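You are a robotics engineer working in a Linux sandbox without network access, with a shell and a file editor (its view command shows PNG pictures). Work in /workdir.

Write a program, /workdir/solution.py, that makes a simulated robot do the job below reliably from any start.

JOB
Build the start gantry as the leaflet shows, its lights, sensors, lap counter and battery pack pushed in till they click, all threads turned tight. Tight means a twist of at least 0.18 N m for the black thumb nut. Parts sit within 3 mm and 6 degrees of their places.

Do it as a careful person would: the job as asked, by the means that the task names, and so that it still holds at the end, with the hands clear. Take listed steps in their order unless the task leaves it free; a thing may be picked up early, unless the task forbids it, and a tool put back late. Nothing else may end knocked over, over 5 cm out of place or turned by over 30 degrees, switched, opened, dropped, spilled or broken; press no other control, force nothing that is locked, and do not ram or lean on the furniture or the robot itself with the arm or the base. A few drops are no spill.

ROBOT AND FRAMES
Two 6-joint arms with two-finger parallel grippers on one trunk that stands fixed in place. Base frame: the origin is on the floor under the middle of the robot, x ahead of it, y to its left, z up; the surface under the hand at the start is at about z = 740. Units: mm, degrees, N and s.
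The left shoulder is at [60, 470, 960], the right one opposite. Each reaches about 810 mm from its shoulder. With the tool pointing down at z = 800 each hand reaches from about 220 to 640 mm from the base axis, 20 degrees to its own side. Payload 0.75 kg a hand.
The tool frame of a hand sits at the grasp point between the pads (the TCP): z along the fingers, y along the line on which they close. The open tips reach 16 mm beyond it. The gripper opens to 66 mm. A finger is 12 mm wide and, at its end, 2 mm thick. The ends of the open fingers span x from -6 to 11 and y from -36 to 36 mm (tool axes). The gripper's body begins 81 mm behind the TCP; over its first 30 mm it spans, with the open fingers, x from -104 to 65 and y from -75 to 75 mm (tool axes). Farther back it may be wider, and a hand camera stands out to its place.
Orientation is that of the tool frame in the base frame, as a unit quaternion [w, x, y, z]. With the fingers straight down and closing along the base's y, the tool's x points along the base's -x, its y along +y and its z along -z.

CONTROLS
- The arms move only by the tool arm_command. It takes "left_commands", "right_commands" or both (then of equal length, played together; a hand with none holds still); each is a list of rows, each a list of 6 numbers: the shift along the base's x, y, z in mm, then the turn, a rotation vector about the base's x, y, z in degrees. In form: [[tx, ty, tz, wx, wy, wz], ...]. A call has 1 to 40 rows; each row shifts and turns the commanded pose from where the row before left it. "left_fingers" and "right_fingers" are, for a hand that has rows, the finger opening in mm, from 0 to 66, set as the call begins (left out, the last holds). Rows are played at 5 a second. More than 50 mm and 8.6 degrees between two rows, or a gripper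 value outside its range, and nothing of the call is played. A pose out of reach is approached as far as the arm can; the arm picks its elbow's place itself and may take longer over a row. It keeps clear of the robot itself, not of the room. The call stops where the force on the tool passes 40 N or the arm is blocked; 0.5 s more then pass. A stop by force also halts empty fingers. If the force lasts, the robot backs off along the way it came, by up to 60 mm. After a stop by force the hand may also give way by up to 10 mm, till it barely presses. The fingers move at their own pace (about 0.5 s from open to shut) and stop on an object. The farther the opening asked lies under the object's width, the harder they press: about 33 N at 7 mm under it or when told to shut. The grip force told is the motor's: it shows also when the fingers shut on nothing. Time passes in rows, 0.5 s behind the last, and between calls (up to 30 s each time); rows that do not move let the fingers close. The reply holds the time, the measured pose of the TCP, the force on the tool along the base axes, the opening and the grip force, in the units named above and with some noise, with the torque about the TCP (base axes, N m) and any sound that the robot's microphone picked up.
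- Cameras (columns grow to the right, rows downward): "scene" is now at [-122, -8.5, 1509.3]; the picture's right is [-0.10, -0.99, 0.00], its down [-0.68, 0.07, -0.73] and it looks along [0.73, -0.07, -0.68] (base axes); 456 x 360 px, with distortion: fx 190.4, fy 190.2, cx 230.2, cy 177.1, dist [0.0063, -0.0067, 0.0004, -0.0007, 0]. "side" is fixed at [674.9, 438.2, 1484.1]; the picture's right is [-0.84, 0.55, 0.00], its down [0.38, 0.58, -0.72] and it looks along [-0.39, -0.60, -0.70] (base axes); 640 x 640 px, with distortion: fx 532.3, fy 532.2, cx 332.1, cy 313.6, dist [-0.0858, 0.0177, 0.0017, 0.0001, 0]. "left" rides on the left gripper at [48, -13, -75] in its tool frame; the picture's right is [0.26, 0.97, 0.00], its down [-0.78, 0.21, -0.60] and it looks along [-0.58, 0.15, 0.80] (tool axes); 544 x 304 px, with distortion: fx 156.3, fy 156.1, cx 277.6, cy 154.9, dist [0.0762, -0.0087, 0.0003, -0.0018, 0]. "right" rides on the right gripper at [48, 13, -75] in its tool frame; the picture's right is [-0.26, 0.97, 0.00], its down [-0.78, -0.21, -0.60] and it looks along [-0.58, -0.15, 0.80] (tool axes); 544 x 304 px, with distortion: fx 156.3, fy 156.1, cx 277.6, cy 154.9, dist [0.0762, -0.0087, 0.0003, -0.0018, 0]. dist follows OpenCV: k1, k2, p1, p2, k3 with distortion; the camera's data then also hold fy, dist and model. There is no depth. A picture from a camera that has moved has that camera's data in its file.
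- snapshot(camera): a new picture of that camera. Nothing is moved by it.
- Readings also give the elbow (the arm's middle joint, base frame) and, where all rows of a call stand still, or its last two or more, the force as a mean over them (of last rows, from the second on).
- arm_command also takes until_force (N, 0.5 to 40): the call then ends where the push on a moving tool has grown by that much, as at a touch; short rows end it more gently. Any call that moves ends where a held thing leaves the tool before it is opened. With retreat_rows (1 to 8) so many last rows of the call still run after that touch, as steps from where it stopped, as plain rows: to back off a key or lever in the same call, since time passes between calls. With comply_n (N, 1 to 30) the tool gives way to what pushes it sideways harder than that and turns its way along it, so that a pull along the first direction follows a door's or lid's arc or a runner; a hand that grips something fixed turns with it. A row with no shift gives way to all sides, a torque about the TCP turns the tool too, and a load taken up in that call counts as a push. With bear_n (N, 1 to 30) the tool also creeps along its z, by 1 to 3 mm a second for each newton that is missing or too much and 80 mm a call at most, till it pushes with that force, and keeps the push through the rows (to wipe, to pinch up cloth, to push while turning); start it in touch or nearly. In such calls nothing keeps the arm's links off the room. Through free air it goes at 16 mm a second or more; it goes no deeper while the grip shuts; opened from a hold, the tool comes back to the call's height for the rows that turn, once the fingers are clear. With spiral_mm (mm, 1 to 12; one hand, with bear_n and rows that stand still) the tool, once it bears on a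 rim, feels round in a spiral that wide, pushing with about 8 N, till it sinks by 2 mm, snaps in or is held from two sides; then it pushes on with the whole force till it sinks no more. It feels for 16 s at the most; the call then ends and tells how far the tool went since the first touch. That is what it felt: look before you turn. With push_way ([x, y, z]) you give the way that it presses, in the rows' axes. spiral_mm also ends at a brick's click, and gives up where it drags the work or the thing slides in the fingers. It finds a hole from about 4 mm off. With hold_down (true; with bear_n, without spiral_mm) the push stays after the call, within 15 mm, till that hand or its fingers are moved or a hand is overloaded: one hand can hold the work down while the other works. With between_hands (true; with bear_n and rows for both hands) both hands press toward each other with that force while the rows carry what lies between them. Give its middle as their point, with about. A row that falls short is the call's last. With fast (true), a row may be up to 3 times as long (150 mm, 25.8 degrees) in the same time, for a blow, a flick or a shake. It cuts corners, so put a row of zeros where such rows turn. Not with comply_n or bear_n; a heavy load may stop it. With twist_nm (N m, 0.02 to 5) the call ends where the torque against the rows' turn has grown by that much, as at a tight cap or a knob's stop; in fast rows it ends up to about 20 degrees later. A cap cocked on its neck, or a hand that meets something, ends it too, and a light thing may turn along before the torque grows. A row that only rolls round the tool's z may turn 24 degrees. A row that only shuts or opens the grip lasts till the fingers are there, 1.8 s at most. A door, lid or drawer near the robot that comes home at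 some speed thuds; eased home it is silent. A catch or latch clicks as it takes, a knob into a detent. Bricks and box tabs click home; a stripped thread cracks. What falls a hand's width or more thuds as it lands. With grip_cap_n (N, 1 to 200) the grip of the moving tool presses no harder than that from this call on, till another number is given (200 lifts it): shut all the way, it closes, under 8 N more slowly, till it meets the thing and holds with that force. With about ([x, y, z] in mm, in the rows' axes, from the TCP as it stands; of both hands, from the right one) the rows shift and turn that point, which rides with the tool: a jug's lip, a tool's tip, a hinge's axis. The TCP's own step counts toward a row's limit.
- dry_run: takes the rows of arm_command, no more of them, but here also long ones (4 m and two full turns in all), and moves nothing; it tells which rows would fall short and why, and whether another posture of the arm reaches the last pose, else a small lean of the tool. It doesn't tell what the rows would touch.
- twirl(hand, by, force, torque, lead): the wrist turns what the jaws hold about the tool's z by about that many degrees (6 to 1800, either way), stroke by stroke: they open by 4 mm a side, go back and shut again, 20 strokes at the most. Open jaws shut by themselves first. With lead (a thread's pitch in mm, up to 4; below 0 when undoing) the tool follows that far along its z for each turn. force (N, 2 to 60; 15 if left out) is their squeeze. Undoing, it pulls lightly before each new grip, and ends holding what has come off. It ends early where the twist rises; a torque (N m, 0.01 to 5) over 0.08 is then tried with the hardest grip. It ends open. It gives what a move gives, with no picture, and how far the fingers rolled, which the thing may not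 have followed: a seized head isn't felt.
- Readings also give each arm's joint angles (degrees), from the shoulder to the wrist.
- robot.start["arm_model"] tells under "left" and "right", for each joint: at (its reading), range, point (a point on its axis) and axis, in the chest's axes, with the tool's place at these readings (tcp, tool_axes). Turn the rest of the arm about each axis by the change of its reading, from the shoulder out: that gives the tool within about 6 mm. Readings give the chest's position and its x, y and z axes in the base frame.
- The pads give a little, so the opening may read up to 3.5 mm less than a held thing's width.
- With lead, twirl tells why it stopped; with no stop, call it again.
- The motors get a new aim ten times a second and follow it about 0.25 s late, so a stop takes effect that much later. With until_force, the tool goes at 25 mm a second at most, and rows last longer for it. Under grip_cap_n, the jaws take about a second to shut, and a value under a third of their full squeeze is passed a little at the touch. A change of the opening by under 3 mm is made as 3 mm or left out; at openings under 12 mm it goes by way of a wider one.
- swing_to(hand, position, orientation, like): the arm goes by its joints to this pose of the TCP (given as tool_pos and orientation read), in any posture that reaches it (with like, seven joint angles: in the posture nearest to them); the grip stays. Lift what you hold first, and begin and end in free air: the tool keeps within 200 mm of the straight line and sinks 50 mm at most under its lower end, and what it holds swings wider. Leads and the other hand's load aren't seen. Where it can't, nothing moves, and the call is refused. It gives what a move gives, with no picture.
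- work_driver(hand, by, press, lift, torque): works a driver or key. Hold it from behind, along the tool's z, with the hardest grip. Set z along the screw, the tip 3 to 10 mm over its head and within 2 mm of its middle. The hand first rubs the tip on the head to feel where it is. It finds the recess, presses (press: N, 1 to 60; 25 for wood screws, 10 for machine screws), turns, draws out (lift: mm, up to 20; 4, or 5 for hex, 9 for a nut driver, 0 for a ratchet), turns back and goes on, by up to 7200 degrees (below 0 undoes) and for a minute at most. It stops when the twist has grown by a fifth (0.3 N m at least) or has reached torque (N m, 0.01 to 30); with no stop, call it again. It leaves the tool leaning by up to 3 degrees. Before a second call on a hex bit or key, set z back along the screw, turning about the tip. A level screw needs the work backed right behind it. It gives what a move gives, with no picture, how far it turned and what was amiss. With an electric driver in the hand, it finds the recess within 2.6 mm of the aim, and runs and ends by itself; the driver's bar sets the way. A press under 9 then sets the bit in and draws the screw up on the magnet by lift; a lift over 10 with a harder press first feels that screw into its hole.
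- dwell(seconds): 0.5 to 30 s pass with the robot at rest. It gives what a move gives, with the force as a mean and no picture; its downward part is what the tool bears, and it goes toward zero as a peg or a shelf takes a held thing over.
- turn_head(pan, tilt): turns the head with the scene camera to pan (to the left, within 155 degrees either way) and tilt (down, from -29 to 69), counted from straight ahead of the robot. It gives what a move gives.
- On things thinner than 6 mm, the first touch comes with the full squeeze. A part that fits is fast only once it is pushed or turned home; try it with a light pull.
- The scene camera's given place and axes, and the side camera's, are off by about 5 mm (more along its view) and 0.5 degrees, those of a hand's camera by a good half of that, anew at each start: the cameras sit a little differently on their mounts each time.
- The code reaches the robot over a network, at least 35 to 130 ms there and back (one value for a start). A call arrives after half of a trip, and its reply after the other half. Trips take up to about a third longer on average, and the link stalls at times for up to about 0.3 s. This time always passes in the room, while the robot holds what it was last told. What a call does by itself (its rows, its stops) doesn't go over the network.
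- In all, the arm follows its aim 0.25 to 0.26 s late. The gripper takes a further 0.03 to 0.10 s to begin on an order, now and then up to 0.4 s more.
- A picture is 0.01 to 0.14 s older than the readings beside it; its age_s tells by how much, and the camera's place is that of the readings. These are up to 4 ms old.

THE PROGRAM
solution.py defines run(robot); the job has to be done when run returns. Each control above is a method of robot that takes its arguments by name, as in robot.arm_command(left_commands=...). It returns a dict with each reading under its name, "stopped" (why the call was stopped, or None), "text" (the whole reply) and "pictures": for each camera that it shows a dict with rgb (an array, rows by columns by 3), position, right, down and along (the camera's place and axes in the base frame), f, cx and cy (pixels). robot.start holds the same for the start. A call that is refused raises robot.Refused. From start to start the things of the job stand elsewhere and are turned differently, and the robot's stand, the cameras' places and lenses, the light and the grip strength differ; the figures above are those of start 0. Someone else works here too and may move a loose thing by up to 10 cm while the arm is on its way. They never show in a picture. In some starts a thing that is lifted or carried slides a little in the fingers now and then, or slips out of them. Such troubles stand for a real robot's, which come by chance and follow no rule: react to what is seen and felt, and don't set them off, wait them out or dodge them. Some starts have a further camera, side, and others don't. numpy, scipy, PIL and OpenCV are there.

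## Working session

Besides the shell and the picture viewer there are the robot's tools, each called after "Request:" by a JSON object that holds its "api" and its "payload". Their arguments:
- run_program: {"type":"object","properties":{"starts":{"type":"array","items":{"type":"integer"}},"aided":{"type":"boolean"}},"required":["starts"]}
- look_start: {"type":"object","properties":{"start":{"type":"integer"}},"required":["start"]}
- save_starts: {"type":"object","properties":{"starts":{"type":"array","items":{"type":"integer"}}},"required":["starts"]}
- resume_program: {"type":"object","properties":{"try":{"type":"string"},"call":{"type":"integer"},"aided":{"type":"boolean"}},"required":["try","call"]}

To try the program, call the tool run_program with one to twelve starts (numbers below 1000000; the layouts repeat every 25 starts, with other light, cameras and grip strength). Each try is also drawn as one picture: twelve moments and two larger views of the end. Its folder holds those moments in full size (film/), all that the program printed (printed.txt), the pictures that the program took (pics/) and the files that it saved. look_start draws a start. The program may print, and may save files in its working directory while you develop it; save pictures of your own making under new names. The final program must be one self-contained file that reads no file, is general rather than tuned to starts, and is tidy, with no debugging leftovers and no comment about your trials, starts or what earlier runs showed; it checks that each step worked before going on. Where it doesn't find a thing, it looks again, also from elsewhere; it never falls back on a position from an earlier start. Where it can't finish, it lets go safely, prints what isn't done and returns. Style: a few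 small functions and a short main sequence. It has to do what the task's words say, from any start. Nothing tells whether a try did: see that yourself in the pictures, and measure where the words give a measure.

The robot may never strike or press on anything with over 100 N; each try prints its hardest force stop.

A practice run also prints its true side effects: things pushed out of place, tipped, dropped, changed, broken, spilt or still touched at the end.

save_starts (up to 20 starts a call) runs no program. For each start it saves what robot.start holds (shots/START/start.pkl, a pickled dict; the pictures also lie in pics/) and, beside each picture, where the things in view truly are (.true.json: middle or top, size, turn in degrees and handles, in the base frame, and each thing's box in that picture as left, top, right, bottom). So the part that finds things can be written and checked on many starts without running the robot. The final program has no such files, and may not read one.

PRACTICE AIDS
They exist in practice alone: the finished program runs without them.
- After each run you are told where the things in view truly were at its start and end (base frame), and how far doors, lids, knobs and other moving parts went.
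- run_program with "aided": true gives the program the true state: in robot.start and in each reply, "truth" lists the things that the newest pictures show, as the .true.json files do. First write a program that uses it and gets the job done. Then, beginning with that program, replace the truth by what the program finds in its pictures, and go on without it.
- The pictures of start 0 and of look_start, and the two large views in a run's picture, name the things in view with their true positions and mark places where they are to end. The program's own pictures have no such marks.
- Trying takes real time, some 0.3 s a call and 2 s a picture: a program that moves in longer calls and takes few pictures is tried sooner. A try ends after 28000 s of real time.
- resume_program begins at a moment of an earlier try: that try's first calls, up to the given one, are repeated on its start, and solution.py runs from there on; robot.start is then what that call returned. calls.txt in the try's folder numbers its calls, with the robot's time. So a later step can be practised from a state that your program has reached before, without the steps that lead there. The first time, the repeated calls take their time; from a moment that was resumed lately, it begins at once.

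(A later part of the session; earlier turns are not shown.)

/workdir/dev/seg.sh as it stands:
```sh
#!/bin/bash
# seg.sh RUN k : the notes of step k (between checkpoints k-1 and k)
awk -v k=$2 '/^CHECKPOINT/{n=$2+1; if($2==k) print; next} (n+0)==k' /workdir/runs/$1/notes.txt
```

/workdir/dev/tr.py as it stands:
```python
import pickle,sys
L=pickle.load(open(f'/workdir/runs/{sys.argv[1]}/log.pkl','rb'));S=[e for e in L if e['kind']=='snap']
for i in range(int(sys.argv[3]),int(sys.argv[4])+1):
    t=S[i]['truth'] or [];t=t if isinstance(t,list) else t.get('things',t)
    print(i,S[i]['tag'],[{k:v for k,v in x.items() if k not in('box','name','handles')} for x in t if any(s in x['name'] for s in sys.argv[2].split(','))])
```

```bash
cd /workdir/dev; ./seg.sh 027_start193 2 | grep -v 'settle\|then' | cut -c1-170 | head -120; python tr.py 027_start193 post 30 60 | sed 's/.size.: [^]]*],//g; s/, .foot_top_z.: [^]]*]//g' | cut -c1-200
```

```text
plan post 0.73 right 22 None
 # 34 call 145 t 298.90
pick post right lean 15.36 0.77 1.14 [0.3, -0.1, -0.6, 0.2, 1.4, 0.2]
  miss [-0.2, -0.5, -2.3, -0.2, 0.1, -0.3]
  miss [-0.4, -1.2, -2.8, -0.3, 0.1, -0.3]
  width 21.10 22
plan post 0.15 right 22.10 None
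** TROUBLE the post is not where it was 
    locate post 3 [0.0, 0.1, -0.1, -0.1, -0.1, -0.0] [0.0, -0.1, -0.1, -0.1, -0.0]
    locate post 1 [0.3, -0.1, -0.0, 0.1, 0.1, -0.1] [-0.1, -0.0, 0.1, 0.1, -0.1]
    locate post 3 [0.0, -0.1, -0.2, -0.1, -0.1, -0.1] [-0.1, -0.1, -0.1, -0.1]
    locate post 3 [0.2, 0.0, 0.1, 0.0, -0.0, -0.1] [0.0, 0.1, 0.0, -0.1]
    locate post 1 [0.1, 0.1, -0.0, 0.1, 0.0, -0.0] [0.1, -0.0, 0.1, 0.0, -0.0]
    locate post 3 [0.0, -0.1, 0.0, -0.0, -0.2, 0.1] [0.0, -0.1, 0.0, -0.2]
    locate post 1 [0.1, 0.3, 0.2, 0.1, -0.0, 0.1] [0.1, 0.2, 0.1, -0.0, 0.1]
    locate post 2 [-0.0, 0.0, -0.1, -0.0, 0.1, -0.2] [-0.0, 0.0, -0.1, -0.0, -0.2]
  found post [(0.1, 0, 377, -152, 754), (0.34, 0, 392, -251, 795), (0.04, 0, 378, -177, 753), (0.18, 0, 371, -153, 749), (0.14, 0, 358, -83, 753), (0.12, 0, 300, -54, 744
    locate post 4 [0.2, 0.2, -0.1, 0.1, -0.1, -0.3] [0.2, -0.1, 0.1, -0.1, -0.3]
    locate post 4 [-0.0, -0.1, -0.1, -0.2, -0.3, -0.1] [-0.1, -0.1, -0.2, -0.3, -0.1]
    locate post 4 [0.2, 0.2, 0.2, 0.1, 0.1, 0.1] [0.2, 0.1, 0.1, 0.1]
    locate post 4 [0.2, 0.2, 0.1, 0.1, 0.1, -0.0] [0.2, 0.1, 0.1, 0.1, -0.0]
    locate post 4 [0.2, 0.2, 0.2, 0.2, 0.1, 0.0] [0.2, 0.2, 0.1, 0.0]
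    locate post 4 [0.5, 0.3, 0.4, 0.2, 0.0, 0.2] [0.3, 0.4, 0.2, 0.0, 0.2]
    locate post 4 [0.2, 0.1, -0.0, 0.0, 0.0, 0.0] [0.1, -0.0, 0.0, 0.0, 0.0]
    locate post 4 [0.0, -0.0, -0.0, 0.0, -0.0, -0.2] [-0.0, -0.0, 0.0, -0.0, -0.2]
  found post [(0.19, 0, 377, -153, 754), (-0.04, 0, 393, -191, 749), (0.23, 0, 347, 161, 751), (0.18, 0, 326, 117, 750), (0.23, 0, 329, 110, 752), (0.45, 0, 593, -49, 793
    locate post 4 [0.2, 0.2, -0.1, 0.1, -0.1, -0.3] [0.2, -0.1, 0.1, -0.1, -0.3]
    locate post 4 [-0.0, -0.1, -0.1, -0.2, -0.3, -0.1] [-0.1, -0.1, -0.2, -0.3, -0.1]
    locate post 4 [0.2, 0.2, 0.2, 0.1, 0.1, 0.1] [0.2, 0.1, 0.1, 0.1]
    locate post 4 [0.2, 0.2, 0.1, 0.1, 0.1, -0.0] [0.2, 0.1, 0.1, 0.1, -0.0]
    locate post 4 [0.2, 0.2, 0.2, 0.2, 0.1, 0.0] [0.2, 0.2, 0.1, 0.0]
    locate post 4 [0.3, 0.3, 0.3, 0.2, 0.0, 0.0] [0.3, 0.2, 0.0, 0.0]
    locate post 4 [0.5, 0.4, 0.2, 0.1, 0.1, -0.1] [0.2, 0.1, 0.1, -0.1]
    locate post 4 [0.2, 0.1, -0.0, 0.0, 0.0, 0.0] [0.1, -0.0, 0.0, 0.0, 0.0]
  found post [(0.19, 0, 377, -153, 754), (-0.04, 0, 393, -191, 749), (0.23, 0, 347, 161, 751), (0.18, 0, 326, 117, 750), (0.23, 0, 329, 110, 752), (0.33, 0, 593, -41, 751
    locate post 4 [0.2, 0.2, -0.1, 0.1, -0.1, -0.3] [0.2, -0.1, 0.1, -0.1, -0.3]
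    locate post 4 [-0.0, -0.1, -0.1, -0.2, -0.3, -0.1] [-0.1, -0.1, -0.2, -0.3, -0.1]
    locate post 4 [0.2, 0.2, 0.2, 0.1, 0.1, 0.1] [0.2, 0.1, 0.1, 0.1]
    locate post 4 [0.2, 0.2, 0.1, 0.1, 0.1, -0.0] [0.2, 0.1, 0.1, 0.1, -0.0]
    locate post 4 [0.2, 0.2, 0.2, 0.2, 0.1, 0.0] [0.2, 0.2, 0.1, 0.0]
    locate post 4 [0.4, 0.2, 0.2, 0.2, -0.0, -0.1] [0.2, 0.2, 0.2, -0.0, -0.1]
    locate post 4 [0.5, 0.3, 0.4, 0.2, 0.1, -0.1] [0.3, 0.4, 0.2, 0.1, -0.1]
    locate post 4 [0.2, 0.1, -0.0, 0.0, 0.0, 0.0] [0.1, -0.0, 0.0, 0.0, 0.0]
  found post [(0.19, 0, 377, -153, 754), (-0.04, 0, 393, -191, 749), (0.23, 0, 347, 161, 751), (0.18, 0, 326, 117, 750), (0.23, 0, 329, 110, 752), (0.43, 0, 590, -52, 751
    locate post 4 [0.2, 0.2, -0.1, 0.1, -0.1, -0.3] [0.2, -0.1, 0.1, -0.1, -0.3]
    locate post 4 [-0.0, -0.1, -0.1, -0.2, -0.3, -0.1] [-0.1, -0.1, -0.2, -0.3, -0.1]
    locate post 4 [0.2, 0.2, 0.2, 0.1, 0.1, 0.1] [0.2, 0.1, 0.1, 0.1]
    locate post 4 [0.2, 0.2, 0.1, 0.1, 0.1, -0.0] [0.2, 0.1, 0.1, 0.1, -0.0]
    locate post 4 [0.3, 0.3, 0.3, 0.1, 0.1, 0.0] [0.3, 0.1, 0.1, 0.0]
    locate post 4 [0.2, 0.2, 0.2, 0.2, 0.1, 0.0] [0.2, 0.2, 0.1, 0.0]
    locate post 4 [0.2, 0.1, -0.0, 0.0, 0.0, 0.0] [0.1, -0.0, 0.0, 0.0, 0.0]
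    locate post 4 [0.0, -0.0, -0.0, 0.0, -0.0, -0.2] [-0.0, -0.0, 0.0, -0.0, -0.2]
  found post [(0.19, 0, 377, -153, 754), (-0.04, 0, 393, -191, 749), (0.23, 0, 347, 161, 751), (0.18, 0, 326, 117, 750), (0.28, 0, 592, -66, 750), (0.23, 0, 329, 110, 752
    locate post 4 [-0.2, -0.1, -0.2, -0.2, -0.2, -0.3] [-0.2, -0.2, -0.2, -0.2, -0.3]
    locate post 4 [0.2, 0.2, 0.3, 0.2, 0.2, 0.0] [0.2, 0.2, 0.2, 0.0]
    locate post 4 [0.2, 0.2, 0.3, 0.2, 0.2, 0.0] [0.2, 0.2, 0.2, 0.0]
    locate post 4 [0.2, 0.1, 0.2, -0.1, -0.1, -0.1] [0.1, 0.2, -0.1, -0.1, -0.1]
    locate post 4 [0.4, 0.3, 0.3, 0.3, 0.1, 0.1] [0.3, 0.3, 0.3, 0.1, 0.1]
    locate post 4 [0.1, -0.0, -0.1, -0.0, -0.2, -0.2] [-0.0, -0.0, -0.2, -0.2]
    locate post 4 [0.1, 0.0, 0.0, -0.0, -0.1, -0.1] [0.0, 0.0, -0.0, -0.1, -0.1]
    locate post 4 [0.2, 0.2, 0.0, 0.1, -0.1, 0.1] [0.2, 0.0, -0.1, 0.1]
  found post [(-0.06, 0, 461, -176, 748), (0.3, 0, 381, 128, 750), (0.3, 0, 381, 127, 750), (0.2, 0, 377, -152, 754), (0.43, 0, 591, -49, 793), (0.05, 0, 296, -112, 746),
    locate post 4 [-0.2, -0.1, -0.2, -0.2, -0.2, -0.3] [-0.2, -0.2, -0.2, -0.2, -0.3]
    locate post 4 [0.2, 0.2, 0.3, 0.2, 0.2, 0.0] [0.2, 0.2, 0.2, 0.0]
    locate post 4 [0.2, 0.2, 0.3, 0.2, 0.2, 0.0] [0.2, 0.2, 0.2, 0.0]
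    locate post 4 [0.4, 0.3, 0.4, 0.3, 0.1, 0.1] [0.3, 0.4, 0.3, 0.1, 0.1]
    locate post 4 [0.2, 0.1, 0.2, -0.1, -0.1, -0.1] [0.1, 0.2, -0.1, -0.1, -0.1]
    locate post 4 [0.1, -0.0, -0.1, -0.0, -0.2, -0.2] [-0.0, -0.0, -0.2, -0.2]
    locate post 4 [0.1, 0.0, 0.0, -0.0, -0.1, -0.1] [0.0, 0.0, -0.0, -0.1, -0.1]
    locate post 4 [0.2, 0.2, 0.0, 0.1, -0.1, 0.1] [0.2, 0.0, -0.1, 0.1]
  found post [(-0.06, 0, 461, -176, 748), (0.3, 0, 381, 128, 750), (0.3, 0, 381, 127, 750), (0.42, 0, 591, -49, 794), (0.2, 0, 377, -152, 754), (0.05, 0, 296, -112, 746),
    locate post 4 [-0.2, -0.1, -0.2, -0.2, -0.2, -0.3] [-0.2, -0.2, -0.2, -0.2, -0.3]
    locate post 4 [0.2, 0.2, 0.3, 0.2, 0.2, 0.0] [0.2, 0.2, 0.2, 0.0]
    locate post 4 [0.4, 0.3, 0.4, 0.3, 0.1, 0.1] [0.3, 0.4, 0.3, 0.1, 0.1]
    locate post 4 [0.2, 0.2, 0.3, 0.2, 0.2, 0.0] [0.2, 0.2, 0.2, 0.0]
    locate post 4 [0.2, 0.1, 0.2, -0.1, -0.1, -0.1] [0.1, 0.2, -0.1, -0.1, -0.1]
    locate post 4 [0.1, -0.0, -0.1, -0.0, -0.2, -0.2] [-0.0, -0.0, -0.2, -0.2]
    locate post 4 [0.1, 0.0, 0.0, -0.0, -0.1, -0.1] [0.0, 0.0, -0.0, -0.1, -0.1]
    locate post 4 [0.2, 0.2, 0.0, 0.1, -0.1, 0.1] [0.2, 0.0, -0.1, 0.1]
  found post [(-0.06, 0, 461, -176, 748), (0.3, 0, 381, 128, 750), (0.42, 0, 591, -49, 794), (0.3, 0, 381, 127, 750), (0.2, 0, 377, -152, 754), (0.05, 0, 296, -112, 746),
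    locate post 4 [-0.2, -0.1, -0.2, -0.2, -0.2, -0.3] [-0.2, -0.2, -0.2, -0.2, -0.3]
    locate post 4 [0.4, 0.3, 0.4, 0.3, 0.1, 0.1] [0.3, 0.4, 0.3, 0.1, 0.1]
    locate post 4 [0.2, 0.2, 0.3, 0.2, 0.2, 0.0] [0.2, 0.2, 0.2, 0.0]
    locate post 4 [0.2, 0.2, 0.3, 0.2, 0.2, 0.0] [0.2, 0.2, 0.2, 0.0]
    locate post 4 [0.2, 0.1, 0.2, -0.1, -0.1, -0.1] [0.1, 0.2, -0.1, -0.1, -0.1]
    locate post 4 [0.1, -0.0, -0.1, -0.0, -0.2, -0.2] [-0.0, -0.0, -0.2, -0.2]
    locate post 4 [0.1, 0.0, 0.0, -0.0, -0.1, -0.1] [0.0, 0.0, -0.0, -0.1, -0.1]
    locate post 4 [0.2, 0.2, 0.0, 0.1, -0.1, 0.1] [0.2, 0.0, -0.1, 0.1]
  found post [(-0.06, 0, 461, -176, 748), (0.42, 0, 591, -49, 794), (0.3, 0, 381, 128, 750), (0.3, 0, 381, 127, 750), (0.2, 0, 377, -152, 754), (0.05, 0, 296, -112, 746),
plan post 57.77 right 22 None
** TROUBLE there is no way to bring the post to its place 
plan post 57.77 right 22 None
** TROUBLE there is no way to bring the post to its place 
plan post 57.77 right 22 None
** TROUBLE there is no way to bring the post to its place 
plan post 57.77 right 22 None
** TROUBLE there is no way to bring the post to its place 
plan post 57.77 right 22 None
** TROUBLE there is no way to bring the post to its place 
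plan post 57.77 right 22 None
** TROUBLE there is no way to bring the post to its place 
plan post 57.77 right 22 None
** TROUBLE there is no way to bring the post to its place 
** FAILED 1 there is no way to bring the post to its place
30 take_aim [{'centre': [295.0, 46.0, 793.0],  'yaw': -119.0, 'tilt': 0}, {'centre': [459.0, 85.0, 823.0],  'yaw': -90.0, 'tilt': 1}]
31 take_aim [{'centre': [295.0, 46.0, 793.0],  'yaw': -119.0, 'tilt': 0}, {'centre': [461.0, 84.0, 817.0],  'yaw': -90.0, 'tilt': 1}]
32 take_aim [{'centre': [295.0, 46.0, 793.0],  'yaw': -119.0, 'tilt': 0}, {'centre': [460.0, 84.0, 801.0],  'yaw': -90.0, 'tilt': 1}]
33 inspect [{'centre': [295.0, 46.0, 793.0],  'yaw': -119.0, 'tilt': 0}, {'centre': [460.0, 85.0, 799.0],  'yaw': -90.0, 'tilt': 0}]
34 pick [{'centre': [295.0, 46.0, 793.0],  'yaw': -119.0, 'tilt': 0}, {'centre': [460.0, 85.0, 799.0],  'yaw': -90.0, 'tilt': 0}]
35 look_at [{'centre': [389.0, -201.0, 773.0],  'yaw': 90.0, 'tilt': 90}, {'centre': [460.0, 85.0, 799.0],  'yaw': -90.0, 'tilt': 0}]
36 look_at [{'centre': [389.0, -201.0, 773.0],  'yaw': 90.0, 'tilt': 90}, {'centre': [460.0, 85.0, 799.0],  'yaw': -90.0, 'tilt': 0}]
37 look_at [{'centre': [389.0, -201.0, 773.0],  'yaw': 90.0, 'tilt': 90}, {'centre': [460.0, 85.0, 799.0],  'yaw': -90.0, 'tilt': 0}]
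38 look_at [{'centre': [389.0, -201.0, 773.0],  'yaw': 90.0, 'tilt': 90}, {'centre': [460.0, 85.0, 799.0],  'yaw': -90.0, 'tilt': 0}]
39 look_at [{'centre': [389.0, -201.0, 773.0],  'yaw': 90.0, 'tilt': 90}, {'centre': [460.0, 85.0, 799.0],  'yaw': -90.0, 'tilt': 0}]
40 look_at [{'centre': [389.0, -201.0, 773.0],  'yaw': 90.0, 'tilt': 90}, {'centre': [460.0, 85.0, 799.0],  'yaw': -90.0, 'tilt': 0}]
41 look_at [{'centre': [389.0, -201.0, 773.0],  'yaw': 90.0, 'tilt': 90}, {'centre': [460.0, 85.0, 799.0],  'yaw': -90.0, 'tilt': 0}]
42 look_at [{'centre': [389.0, -201.0, 773.0],  'yaw': 90.0, 'tilt': 90}, {'centre': [460.0, 85.0, 799.0],  'yaw': -90.0, 'tilt': 0}]
43 look_at [{'centre': [389.0, -201.0, 773.0],  'yaw': 90.0, 'tilt': 90}, {'centre': [460.0, 85.0, 799.0],  'yaw': -90.0, 'tilt': 0}]
44 look_at [{'centre': [389.0, -201.0, 773.0],  'yaw': 90.0, 'tilt': 90}, {'centre': [460.0, 85.0, 799.0],  'yaw': -90.0, 'tilt': 0}]
45 look_at [{'centre': [389.0, -201.0, 773.0],  'yaw': 90.0, 'tilt': 90}, {'centre': [460.0, 85.0, 799.0],  'yaw': -90.0, 'tilt': 0}]
46 look_at [{'centre': [389.0, -201.0, 773.0],  'yaw': 90.0, 'tilt': 90}, {'centre': [460.0, 85.0, 799.0],  'yaw': -90.0, 'tilt': 0}]
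47 look_at [{'centre': [389.0, -201.0, 773.0],  'yaw': 90.0, 'tilt': 90}, {'centre': [460.0, 85.0, 799.0],  'yaw': -90.0, 'tilt': 0}]
48 look_at [{'centre': [389.0, -201.0, 773.0],  'yaw': 90.0, 'tilt': 90}, {'centre': [460.0, 85.0, 799.0],  'yaw': -90.0, 'tilt': 0}]
49 look_at [{'centre': [389.0, -201.0, 773.0],  'yaw': 90.0, 'tilt': 90}, {'centre': [460.0, 85.0, 799.0],  'yaw': -90.0, 'tilt': 0}]
50 look_at [{'centre': [389.0, -201.0, 773.0],  'yaw': 90.0, 'tilt': 90}, {'centre': [460.0, 85.0, 799.0],  'yaw': -90.0, 'tilt': 0}]
51 look_at [{'centre': [389.0, -201.0, 773.0],  'yaw': 90.0, 'tilt': 90}, {'centre': [460.0, 85.0, 799.0],  'yaw': -90.0, 'tilt': 0}]
52 look_at [{'centre': [389.0, -201.0, 773.0],  'yaw': 90.0, 'tilt': 90}, {'centre': [460.0, 85.0, 799.0],  'yaw': -90.0, 'tilt': 0}]
53 look_at [{'centre': [389.0, -201.0, 773.0],  'yaw': 90.0, 'tilt': 90}, {'centre': [460.0, 85.0, 799.0],  'yaw': -90.0, 'tilt': 0}]
54 look_at [{'centre': [389.0, -201.0, 773.0],  'yaw': 90.0, 'tilt': 90}, {'centre': [460.0, 85.0, 799.0],  'yaw': -90.0, 'tilt': 0}]
55 look_at [{'centre': [389.0, -201.0, 773.0],  'yaw': 90.0, 'tilt': 90}, {'centre': [460.0, 85.0, 799.0],  'yaw': -90.0, 'tilt': 0}]
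56 look_at [{'centre': [389.0, -201.0, 773.0],  'yaw': 90.0, 'tilt': 90}, {'centre': [460.0, 85.0, 799.0],  'yaw': -90.0, 'tilt': 0}]
57 look_at [{'centre': [389.0, -201.0, 773.0],  'yaw': 90.0, 'tilt': 90}, {'centre': [460.0, 85.0, 799.0],  'yaw': -90.0, 'tilt': 0}]
58 look_at [{'centre': [389.0, -201.0, 773.0],  'yaw': 90.0, 'tilt': 90}, {'centre': [460.0, 85.0, 799.0],  'yaw': -90.0, 'tilt': 0}]
59 look_at [{'centre': [389.0, -201.0, 773.0],  'yaw': 90.0, 'tilt': 90}, {'centre': [460.0, 85.0, 799.0],  'yaw': -90.0, 'tilt': 0}]
60 look_at [{'centre': [389.0, -201.0, 773.0],  'yaw': 90.0, 'tilt': 90}, {'centre': [460.0, 85.0, 799.0],  'yaw': -90.0, 'tilt': 0}]
```

```bash
cd /workdir/dev; ls; wc -l src/*.py; cat src/k_main.py
```

```text
all30.sh
bench.py
bench.sh
build.sh
cal.pkl
cal2.pkl
cmds.py
crop.py
dims.py
dims2.py
dry.py
e2.py
e3.py
e4.py
ed.py
fake.py
found.pkl
head.py
kin.py
lib.py
mem.log
ov.py
ov2.py
res.sh
seg.sh
sh.py
src
src_old1
src_old2
src_old3
src_old4
src_old5
t1.py
t10.py
t11.py
t12.py
t13.py
t14.py
t15.py
t16.py
t17.py
t18.py
t19.py
t2.py
t20.py
t21.py
t22.py
t23.py
t24.py
t25.py
t26.py
t27.py
t28.py
t29.py
t3.py
t30.py
t31.py
t32.py
t33.py
t34.py
t35.py
t36.py
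t37.py
t38.py
t4.py
t40.py
t41.py
t42.py
t43.py
t44.py
t45.py
t46.py
t47.py
t48.py
t49.py
t5.py
t50.py
t51.py
t52.py
t53.py
t54.py
t55.py
t56.py
t57.py
t6.py
t60.py
t61.py
t62.py
t63.py
t64.py
t65.py
t66.py
t7.py
t8.py
t9.py
tr.py
util.py
x0.py
x1.py
y0.py
y1.py
y2.py
y3.py
y4.py
yz.py
z0.py
z1.py
z2.py
z3.py
   78 src/a_geom.py
  113 src/b_shapes.py
  105 src/c_models.py
  244 src/d_vision.py
  173 src/e_arm.py
  188 src/f_world.py
  138 src/g_look.py
  208 src/h_find.py
  120 src/i_plan.py
  404 src/j_skills.py
  114 src/k_main.py
 1885 total


# ---------------------------------------------------------------- the job

# In the leaflet's order: the sort, the place of its foot on the base, how deep it enters there, and how it is put in.
STEPS = [(POSTS, (25, 150, 6), 19.6, slide_in), (POSTS, (25, -150, 6), 19.6, slide_in),
         (BEAMS, (25, 0, 86), 26, slide_in),
         (NUTS, (25, 150, 108.5), 3.5, start_nut), (NUTS, (25, -150, 108.5), 3.5, start_nut),
         (SENSORS, (25, 88, 80), 22, click_in), (SENSORS, (25, -88, 80), 22, click_in),
         *[(sort, (25, y, 89), 13, click_in) for sort, y in zip(LAMPS, (40, 0, -40))],
         (COUNTERS, (-33, 140, 6), 10.5, click_in), (BATTERIES, (-33, -148, 6), 15.8, click_in)]


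def get_ready(world):
    """Find the fixtures, learn the arms' flaws and find the parts, as far as that is still to do."""
    if world.bounds is None:
        for arm in world.arms:
            park(arm)
        overview(world)
    for arm in world.arms:
        if not arm.flaws.values.any():
            calibrate(arm)
    find(world, [part for part in world.parts if part.T is None])


def back_off(world):
    """After trouble: open empty fingers a little, and raise each hand that is low."""
    for arm in world.arms:
        if arm.tool[2, 3] < TABLE + 150:
            if not arm.held and 12 < arm.width < 56:
                arm.fingers(arm.width + 6)
            glide(arm, raised(arm.tool, 40), 7)


def regain(world):
    """Find again whatever has been lost."""
    if world.base.lost:
        find_base(world)
        world.base.lost = False
    for part in world.parts:
        if part.lost:
            find(world, [part], None if part.T is None else part.middle)
            part.lost = False


def bring(world, sort, seat, depth, put_in):
    """Take a loose part of the sort, by way of the table if it needs another grip, and put it into the seat."""
    for _ in range(9):
        parts = [arm.held for arm in world.arms if arm.held] or [p for p in world.parts if p.sort is sort and p.seat is None]
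        plans = [plan(world, part, world.base.T @ seat) for part in parts]
        best = int(np.argmin([entry[0] for entry in plans]))
        cost, arm, grip, width, stop = plans[best]
        NOTE('plan', sort.name, cost, arm.name, width, None if stop is None else stop[:3, 3])
        carriers = [arm for arm in world.arms if arm.held]
        if cost > 4 * BLOCKED and not carriers:
            break
        if cost > 4 * BLOCKED:
            put_aside(carriers[0])
        elif not carriers:
            pick(arm, parts[best], grip, width)
        elif stop is not None:
            set_down(arm, stop)
        else:
            return put_in(arm, seat, depth)
    raise Trouble(f'there is no way to bring the {sort.name} to its place')


def install(world, sort, place, depth, put_in):
    """Do one step of the leaflet, as far as that is still to do."""
    def seated():
        return [part for part in world.parts if part.sort is sort and part.seat is not None and part.seat[1, 3] * place[1] >= 0]

    if not seated():
        bring(world, sort, pose(place), depth, put_in)
    if sort is NUTS:
        tighten(world, seated()[0])


def clear_away(world):
    """Set down whatever is held, and take the hands clear."""
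    for arm in world.arms:
        if arm.held:
            put_aside(arm)
    for arm in world.arms:
        park(arm)


def persist(world, action, *arguments):
    """Do something, and try it again after trouble. Returns the last trouble if all attempts fail."""
    failure = None
    for _ in range(8):
        try:
            if failure:
                back_off(world)
                if action is not clear_away:
                    regain(world)
            return action(world, *arguments)
        except (Trouble, ValueError, IndexError, cv2.error) as trouble:
            NOTE('** TROUBLE', trouble, '' if isinstance(trouble, Trouble) else traceback.format_exc())
            failure = str(trouble)
    return failure


def run(robot):
    world, steps = World(robot), list(STEPS)
    failure = persist(world, get_ready)
    while steps and not failure:
        failure = persist(world, install, *steps[0])
        steps = steps if failure else steps[1:]
    persist(world, clear_away)
    if failure:
        print(f'Stopped because {failure}. Not done:', ', '.join(sort.name for sort, *_ in steps))
    else:
        print('The start gantry is built.')
```

```bash
cd /workdir/dev; cat src/h_find.py src/g_look.py
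```

```text
# ---------------------------------------------------------------- finding the parts

SURE = 0.8  # the quality from which a pose is trusted


def fit(world, things, views, frame, spread, reaches=(4, 3, 2), others=()):
    """The motion that lays the things' edges on the pictures' (spread about the frame), and how well they agree."""
    others = world.things(*things) + list(others)
    backdrops = [seen_by(view, others) + view.fingers for view in views]

    def motion(x):
        return frame @ pose(x[:3], rot(x[3:])) @ inv(frame)

    def arrange(x):
        moved = [(thing.shape, motion(x) @ thing.T) for thing in things]
        return [seen_by(view, moved) + backdrop for view, backdrop in zip(views, backdrops)]

    x, _, counts = fit_edges(views, arrange, range(len(things)), spread, reaches, 2.0)
    return motion(x), counts.prod(1).sum() / (counts[:, 0].sum() + 8)


def resting(shape, turns, places):
    """Poses with these turns and their origins over these places, let down on the table."""
    lowest = (shape.points @ turns.swapaxes(-1, -2))[..., 2].min(-1)
    return pose(places * [1, 1, 0] + np.multiply.outer(TABLE - lowest, Z), turns)


def guesses(sort, place, aloft, count=2500):
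    """Random poses in which a part lies or stands with a spot of its colour over the place, or at it if aloft."""
    rng, own = np.random.default_rng(0), np.flatnonzero(sort.shape.colours == sort.colour)
    turns = np.array([align(up, Z) for up, _ in sort.rests])[rng.integers(len(sort.rests), size=count)]
    turns, dots = rot(np.outer(rng.uniform(0, 360, count), Z)) @ turns, rng.choice(own, count)
    shown = (turns[:, 2] * sort.shape.normals[dots]).sum(1) > 0.3
    turns, places = turns[shown], (place - (turns @ sort.shape.dots[dots, :, None])[..., 0])[shown]
    return pose(places, turns) if aloft else resting(sort.shape, turns, places)


def gatherings(world, sort, views, places, pixels):
    """Those of a grid of places where the pictures agree on a small patch of the sort's colour, the best first."""
    votes = np.array([cv2.remap(view.evidence[sort.colour], at, None, cv2.INTER_NEAREST) for view, at in zip(views, pixels)])
    ayes, noes = (np.maximum(s * votes, 0).sum(0, np.float32).reshape(places.shape[:3]) for s in (1, -1))
    votes = 100 * (ayes - 0.3 * noes) / (ayes + noes + 100)
    votes = cv2.GaussianBlur(votes, (0, 0), 1) - 1.7 * cv2.GaussianBlur(np.maximum(votes, 0), (0, 0), 6)
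    behind, aside, _ = np.moveaxis(apply(inv(world.leaflet.T), places), -1, 0)
    votes[((behind > -5) & (np.abs(aside) < 220)) | ((places[..., 2] > TABLE + 60) & (sort is not POSTS))] = 0
    votes[((places < world.bounds[0] + [-45, 25, 0]) | (places > world.bounds[1] - 25))[..., :2].any(-1)] = 0
    found = []
    while len(found) < 4 * sort.count and votes.max() > 3:
        found.append(places.reshape(-1, 3)[votes.argmax()])
        votes[np.linalg.norm((places[:, :, 0] - found[-1])[..., :2], axis=-1) < 22] = 0
    return found


def clearest(views, place, count):
    """The views that show a place from nearest."""
    views = [view for view in views if view.inside(view.project(place), 8)
             and np.isinf(cast(view.fingers, unit(apply(inv(view.camera), [place])))[0][0])]
    return sorted(views, key=lambda view: np.linalg.norm(view.camera[:3, 3] - place))[:count]


def propped(world, part, T):
    """Whether a part at this pose may rest on something other than the table."""
    props = [(thing.shape, thing.T) for thing in (world.holder, world.base)]
    props += [(other.shape, other.T) for other in world.parts if other.sort is BEAMS and other is not part and other.T is not None]
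    feet = apply(T, part.shape.dots[::8]) * [1, 1, 0] + (TABLE + 2) * Z
    return crowding(feet[None], np.zeros(len(feet)), props, 2.0)[0] > 0


def polish(world, part, T, views, sway=6):
    """A pose near T that fits the pictures' edges, and how well it does."""
    sort, middle, known, results = part.sort, apply(T, part.shape.middle), part.T, []
    if len(sort.spins) > 4 and angle(T[:3, 2], Z) % 170 > 10:
        T = T @ sort.spins[(T @ sort.spins)[:, 2, 0].argmax()]
    ups = np.array([T[:3, :3] @ up for up, _ in sort.rests])
    turns = [align(up, Z) @ T[:3, :3] for up in ups if up[2] > ups[:, 2].max() - 0.04]
    free = propped(world, part, T)
    for part.T in [T] if free else [resting(part.shape, turn, middle - turn @ part.shape.middle) for turn in turns]:
        motion, agreement = fit(world, [part], views, pose(middle), [3, 3, 3, sway, sway, 6] if free else [3, 3, 1, 0.6, 0.6, 6])
        afloat = abs(apply(motion @ part.T, part.shape.points)[:, 2].min() - TABLE)
        results.append((motion @ part.T, agreement - 0.04 * max(afloat - 1.5, 0) * (not free)))
    part.T = known
    return max(results, key=lambda result: result[1])


def appraise(world, part, results, views):
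    """The qualities of (pose, agreement of its edges) pairs, their colours counted in."""
    scores, seen = np.hstack([match(part.shape, T[None], views, 1, world.things(part) + [(part.shape, T)]) for T, _ in results])
    return np.array([agreement for _, agreement in results]) + 0.5 * scores / (seen.max() + 20)


def alike(sort, poses, T):
    """Which of the poses are turned much as T is."""
    return (poses[:, :3, 2] @ T[:3, 2] > 0.8) & ((poses[:, :3, 0] @ T[:3, 0] > 0.9) | (len(sort.spins) > 1))


def oddness(sort, poses):
    return sort.habit * (poses[:, 2, :3] @ sort.rests[0][0] < 0.9)


def flips(sort, T):
    """The poses in which a part would show much the same patch of its colour as at T."""
    patch = sort.shape.dots[sort.shape.colours == sort.colour]
    centre, axes = pose((patch.min(0) + patch.max(0)) / 2), [Z] if sort is BEAMS else [X, Y, Z] if len(sort.spins) == 1 else [X]
    return T @ centre @ pose(R=rot(180 * np.array(axes))) @ inv(centre)


def locate(world, part, place, views):
    """The quality of the pose that best explains the pictures with the part's colour about here, that pose, and whether
    it is beyond doubt."""
    sort, views = part.sort, clearest(views, place, 4)
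    if not views:
        return 0, None, False
    poses, spread = guesses(sort, place, False), [4, 4, 0, 0, 0, 8]
    if propped(world, part, poses[0]) and sort not in (BEAMS, POSTS):
        poses, spread = np.vstack([poses, guesses(sort, place, True)]), [4, 4, 4, 10, 10, 10]
    scores, starts = match(part.shape, poses, views, 3)[0], []
    scores -= 2 * scores.max() * oddness(sort, poses)
    while len(starts) < 5 and np.isfinite(scores.max()):
        starts.append(poses[scores.argmax()])
        scores[alike(sort, poses, starts[-1])] = -np.inf
    results = [polish(world, part, T, views) for T in climb(part.shape, np.array(starts), views, spread, 8, 16)]
    best = results[appraise(world, part, results, views).argmax()][0]
    results += [polish(world, part, T, views) for T in flips(sort, best)]
    poses = np.array([T for T, _ in results])
    qualities = appraise(world, part, results, views) - oddness(sort, poses)
    quality, T = qualities.max(), poses[qualities.argmax()]
    rivals = qualities[~alike(sort, poses, T)]
    NOTE('    locate', sort.name, len(views), qualities, rivals)
    clear = (rivals < quality - 2.2 / part.shape.radius).all() and len(views) > 1 + 2 * propped(world, part, T)
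    return quality, T, clear and quality > SURE


def search(world, parts, views, low, high):
    """Give the parts the poses that the pictures show between two corners. Returns those missing or in doubt."""
    for part in parts:
        part.T, part.quality = None, 0
    places = grid(np.arange(low[0], high[0], 4), np.arange(low[1], high[1], 4), TABLE + np.array([12, 19, 29, 41, 82]))
    pixels, doubtful = [np.float32(view.project(places)).reshape(len(places), -1, 2) for view in views], []
    for sort in [sort for sort in SORTS if any(part.sort is sort for part in parts)]:
        sought, found = [part for part in parts if part.sort is sort], []
        for view in views:
            view.explain(seen_by(view, world.things()) + view.fingers)
        for place in gatherings(world, sort, views, places, pixels):
            if sum(quality > SURE for quality, *_ in found) < len(sought):
                found.append(locate(world, sought[0], place, views))
        NOTE('  found', sort.name, [(round(float(q), 2), int(sure), *apply(T, sort.shape.middle).round().astype(int).tolist()) for q, T, sure in found if T is not None])
        for quality, T, sure in sorted(found, key=lambda entry: -entry[0]):
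            if sought and quality > 0.4 and all(np.linalg.norm(part.middle - apply(T, sort.shape.middle)) > 16
                                                for part in world.parts if part.T is not None):
                part = sought.pop()
                part.T, part.quality = T, quality
                doubtful += [part] * (not sure)
        doubtful += sought
    return doubtful


def find(world, parts, near=None):
    """Find the parts: round the place `near` first, then all over the table, with closer looks where there is doubt."""
    views = []
    for turn in range(near is None, 4):
        if turn:
            views += survey(world, views)
            if turn == 1 and near is None:
                place_fixtures(world, views)
            low, high = world.bounds - [[45], [0]]
        else:
            for offset in [0, 70 * Y, -70 * Y]:
                views += filter(None, [look_at(world, near * [1, 1, 0] + TABLE * Z + offset, 210, 65, views)])
            low, high = near - 150, near + 150
        parts = search(world, parts, views, low, high)
        for _ in range(3):
            places = [part.middle for part in parts if part.T is not None]
            closer = list(filter(None, [look_at(world, place, 150, 50, clearest(views, place, 3)) for place in places]))
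            if closer:
                views += closer
                parts = search(world, parts, views, low, high)
        parts = [part for part in parts if part.quality < (0.7 if turn < 2 else 0.4)]
        if not parts:
            return
    raise Trouble('not found: ' + ', '.join(part.sort.name for part in parts))


def place_fixtures(world, views):
    """Fit the holder and the leaflet to the hands' pictures."""
    for thing in (world.holder, world.leaflet):
        near = clearest(views, thing.T[:3, 3] + 20 * Z, 5)
        motion, agreement = fit(world, [thing], near, pose(thing.T[:3, 3]), [10, 15, 0.3, 0.1, 0.1, 3], (12, 6, 3))
        if agreement > 0.35:
            thing.T = motion @ thing.T


def find_base(world):
    """Find the base again after it has been shifted."""
    views, steps = [], np.random.default_rng(0).uniform(-1, 1, (1500, 6)) * [110, 110, 0, 0, 0, 25]
    for _ in range(3):
        views += filter(None, [look_at(world, world.base.T[:3, 3], 280, 60, views)])
        if not views:
            break
        poses = nudged(world.base.T, steps)
        poses = poses[np.argsort(-match(BLURRED_BASE, poses, views, 4)[0])[:5]]
        world.move_base(climb(BLURRED_BASE, poses, views, [8, 8, 0, 0, 0, 3], 12)[0])
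        motion, agreement = fit(world, [world.base], views, world.base.T, [6, 6, 1, 0.3, 0.3, 2], (6, 4, 2))
        NOTE('  base', agreement, world.base.T[:3, 3])
        if agreement > 0.5:
            return world.move_base(motion @ world.base.T)
    raise Lost(world.base)


# ---------------------------------------------------------------- looking

def look(arm):
    """A picture from the hand's camera, with the fingers marked as hiding what lies behind them."""
    arm.read(arm.robot.dwell(seconds=0.5))
    view = View(arm.robot.snapshot(camera=arm.name)['pictures'][arm.name], arm.tool @ arm.flaws.mount)
    view.balance(grid(*np.linspace(*arm.world.bounds, 80).T[:2], TABLE).reshape(-1, 3))
    view.fingers = [(FINGERS[s], inv(arm.flaws.mount) @ pose(s * (arm.width + 1) / 2 * Y)) for s in (-1, 1)]
    view.explain(view.fingers)
    return view


def viewpoint(arm, target, distance, elevation=70, earlier=()):
    """A tool pose that shows the target from about that far and high, but not from where earlier views saw it."""
    turns = aimed(*grid(np.arange(0, 360, 30), [0, 20, 40, 60], np.arange(-150, 181, 30)).reshape(-1, 3).T)
    tools = pose(target - turns @ apply(arm.flaws.mount, distance * unit([0, -0.15, 1])), turns)
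    q, lines = arm.flaws.joints(tools), unit((tools @ arm.flaws.mount)[:, :3, 3] - target)
    cost = strain(q) + np.nan_to_num(np.abs(q - arm.q)).max(1) / 120 + ((np.degrees(np.arcsin(lines[:, 2])) - elevation) / 20) ** 2
    for view in earlier:
        cost += 4 * np.exp((lines @ unit(view.camera[:3, 3] - target) - 1) / 0.12)
    best = np.argsort(cost)[:min(150, np.isfinite(cost).sum())]
    if not len(best):
        return np.inf, None
    hidden = cast([(shape, pose(-target - 20 * Z) @ T) for shape, T in arm.world.things()], lines[best])[0]
    cost = cost[best] + 3 * risk(arm, q[best], 66, arm.world.obstacles(), 20) + 3 * ((hidden > 25) & (hidden < distance))
    return cost.min(), tools[best[cost.argmin()]]


def look_at(world, target, distance, elevation=70, earlier=()):
    """A picture of the target by the free arm that is best placed for it, or None."""
    arms = [arm for arm in world.arms if not arm.held]
    choices = [viewpoint(arm, target, distance, elevation, earlier) for arm in arms]
    costs = [cost + np.linalg.norm(target - arm.tool[:3, 3]) / 400 for arm, (cost, _) in zip(arms, choices)]
    best = int(np.argmin(costs))
    if costs[best] > 2 * BLOCKED:
        return None
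    take_turn(arms[best])
    if arms[best].width < 60:
        arms[best].fingers(66, 1)
    travel(arms[best], choices[best][1])
    return look(arms[best])


def patch_sizes(mask):
    _, labels, stats, _ = cv2.connectedComponentsWithStats(cv2.morphologyEx(np.uint8(mask), cv2.MORPH_OPEN, np.ones((3, 3))))
    return stats[labels, cv2.CC_STAT_AREA] * (labels > 0)


def overview(world):
    """Find the table, the base, the holder and the leaflet roughly with the head's camera."""
    world.robot.turn_head(pan=-5, tilt=48)
    view = View(world.robot.snapshot(camera='scene')['pictures']['scene'])
    plane = grid(np.arange(150, 950, 5), np.arange(-850, 650, 5), TABLE)[:, :, 0]
    view.balance(plane[20:90:3, 80:230:3].reshape(-1, 3))
    pixels = view.project(plane)
    red, green, blue = cv2.split(view.sample(pixels))
    low, high = world.bounds = np.percentile(plane[patch_sizes((green > 1.17 * red) & (green > 1.1 * blue)) > 500], [0.2, 99.8], 0)
    on_table = ((plane >= low) & (plane <= high)).all(-1)
    poses = pose(plane[::3, ::3][on_table[::3, ::3]])
    for thing, shape in [(world.base, BLURRED_BASE), (world.holder, HOLDER)]:
        thing.T = climb(shape, poses[np.argsort(-match(shape, poses, [view])[0])[:3]], [view], [8, 8, 0, 0, 0, 2], 12)[0]
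    view.explain(seen_by(view, [(BASE, world.base.T)]))
    sizes = patch_sizes(on_table & (view.sample(pixels, np.float32(view.evidence[CODE['white']])) > 0))
    paper = plane[sizes > sizes.max() / 8]
    paper = paper[(paper[:, 0] > world.base.T[0, 3]) & (paper[:, 0] < plane[sizes == sizes.max()][:, 0].min() + 50)]
    world.leaflet.T = pose([np.percentile(paper[:, 0], 6), (paper[:, 1].min() + paper[:, 1].max()) / 2, TABLE]) @ EASEL
    walls = box((high[0], 1500), (-1500, 1500), (0, 2000), 'white'), box((-500, 1500), (-1500, low[1]), (0, 2000), 'white')
    world.room = [(Shape(solid, dots=20), pose()) for solid in [*walls, box((0, 1500), (-1500, 1500), (0, TABLE), 'table')]]


# ---------------------------------------------------------------- calibration

# place from the base's middle (y toward the arm's own side), azimuth, lean and roll
STATIONS = [((-60, 60, 155), 30, 15, 0), ((-40, 110, 145), -10, 25, -35), ((-70, 20, 140), 75, 20, 50),
            ((-90, 40, 155), 0, 55, 0), ((-20, 90, 140), 40, 5, -60), ((-50, 70, 140), 60, 30, 160)]


def sight_base(arm, view, doubt):
    """The camera's pose as the base in the picture gives it, and a matrix that weighs its errors; None if unclear."""
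    base, camera = arm.world.base.T, view.camera
    if doubt:
        values = arm.flaws.values + doubt * np.random.default_rng(0).normal(size=(250, 21)) * Flaws.SPREAD
        cameras = np.array([f.tools(arm.q[None])[0] @ f.mount for f in [Flaws(arm.name, v) for v in values]])
        poses = camera @ inv(cameras) @ base
        poses = poses[np.argsort(-match(BLURRED_BASE, poses, [view])[0])[:5]]
        camera = base @ inv(climb(BLURRED_BASE, poses, [view], [8, 8, 8, 2, 2, 3], 12, 20)[0]) @ camera
    x, covariance, counts = fit_edges([view], lambda x: [[(BASE, inv(nudged(camera, x)) @ base)] + view.fingers], [0],
                                      [8, 8, 8, 4, 4, 4], (6, 4, 2, 2), 3)
    if counts[0, 0] > 120 and counts[0, 1] > 0.65:
        return nudged(camera, x), np.linalg.cholesky(inv(covariance + np.diag(np.repeat([0.15, 0.04], 3) ** 2))).T


def fit_flaws(name, sightings):
    q, cameras, weights = map(np.array, zip(*sightings))

    def misfit(x):
        flaws = Flaws(name, x * Flaws.SPREAD)
        return np.r_[(weights @ difference(flaws.tools(q) @ flaws.mount, cameras)[..., None]).ravel(), x]

    return Flaws(name, least_squares(misfit, np.zeros(21), loss='soft_l1', f_scale=2).x * Flaws.SPREAD)


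def calibrate(arm):
    """Learn the arm's flaws from pictures of the base in several postures."""
    take_turn(arm)
    sightings = []
    for count, (place, azimuth, lean, roll) in enumerate(STATIONS * 2):
        if count >= len(STATIONS) == len(sightings):
            break
        place = arm.world.base.T[:3, 3] + np.multiply(place, [1, -arm.side, 1])
        places = place + np.outer(np.arange(0, 150, 15), unit((shoulder(arm.side) - place) * [1, 1, 0]))
        tools = pose(places, aimed(arm.side * azimuth, lean, arm.side * roll))
        q = arm.flaws.joints(tools)
        costs = strain(q) + risk(arm, np.nan_to_num(q), 66, arm.world.obstacles(), 25) + 0.2 * np.arange(len(q))
        if costs.min() < BLOCKED:
            travel(arm, tools[costs.argmin()])
            sighting = sight_base(arm, look(arm), [1, 0.5, 0.3, 0][min(len(sightings), 3)])
            if sighting:
                sightings.append((arm.q, *sighting))
                arm.flaws = fit_flaws(arm.name, sightings)
    if len(sightings) < 4:
        raise Trouble(f'the {arm.name} hand does not see the base well enough')


def survey(world, earlier):
    """Pictures of the whole table from the hands, from other sides than the earlier ones."""
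    low, high = world.bounds
    targets = grid(np.arange(max(low[0], 200) + 70, high[0] - 100, 150), np.linspace(high[1] - 100, low[1] + 120, 6), TABLE)
    targets = targets[:, :, 0].swapaxes(0, 1)
    targets[1::2] = targets[1::2, ::-1].copy()
    views = []
    for target in targets.reshape(-1, 3):
        behind, aside, _ = apply(inv(world.leaflet.T), target)
        if behind < 0 or abs(aside) > 210:
            views.append(look_at(world, target, 250, 70, earlier))
    return [view for view in views if view]
```

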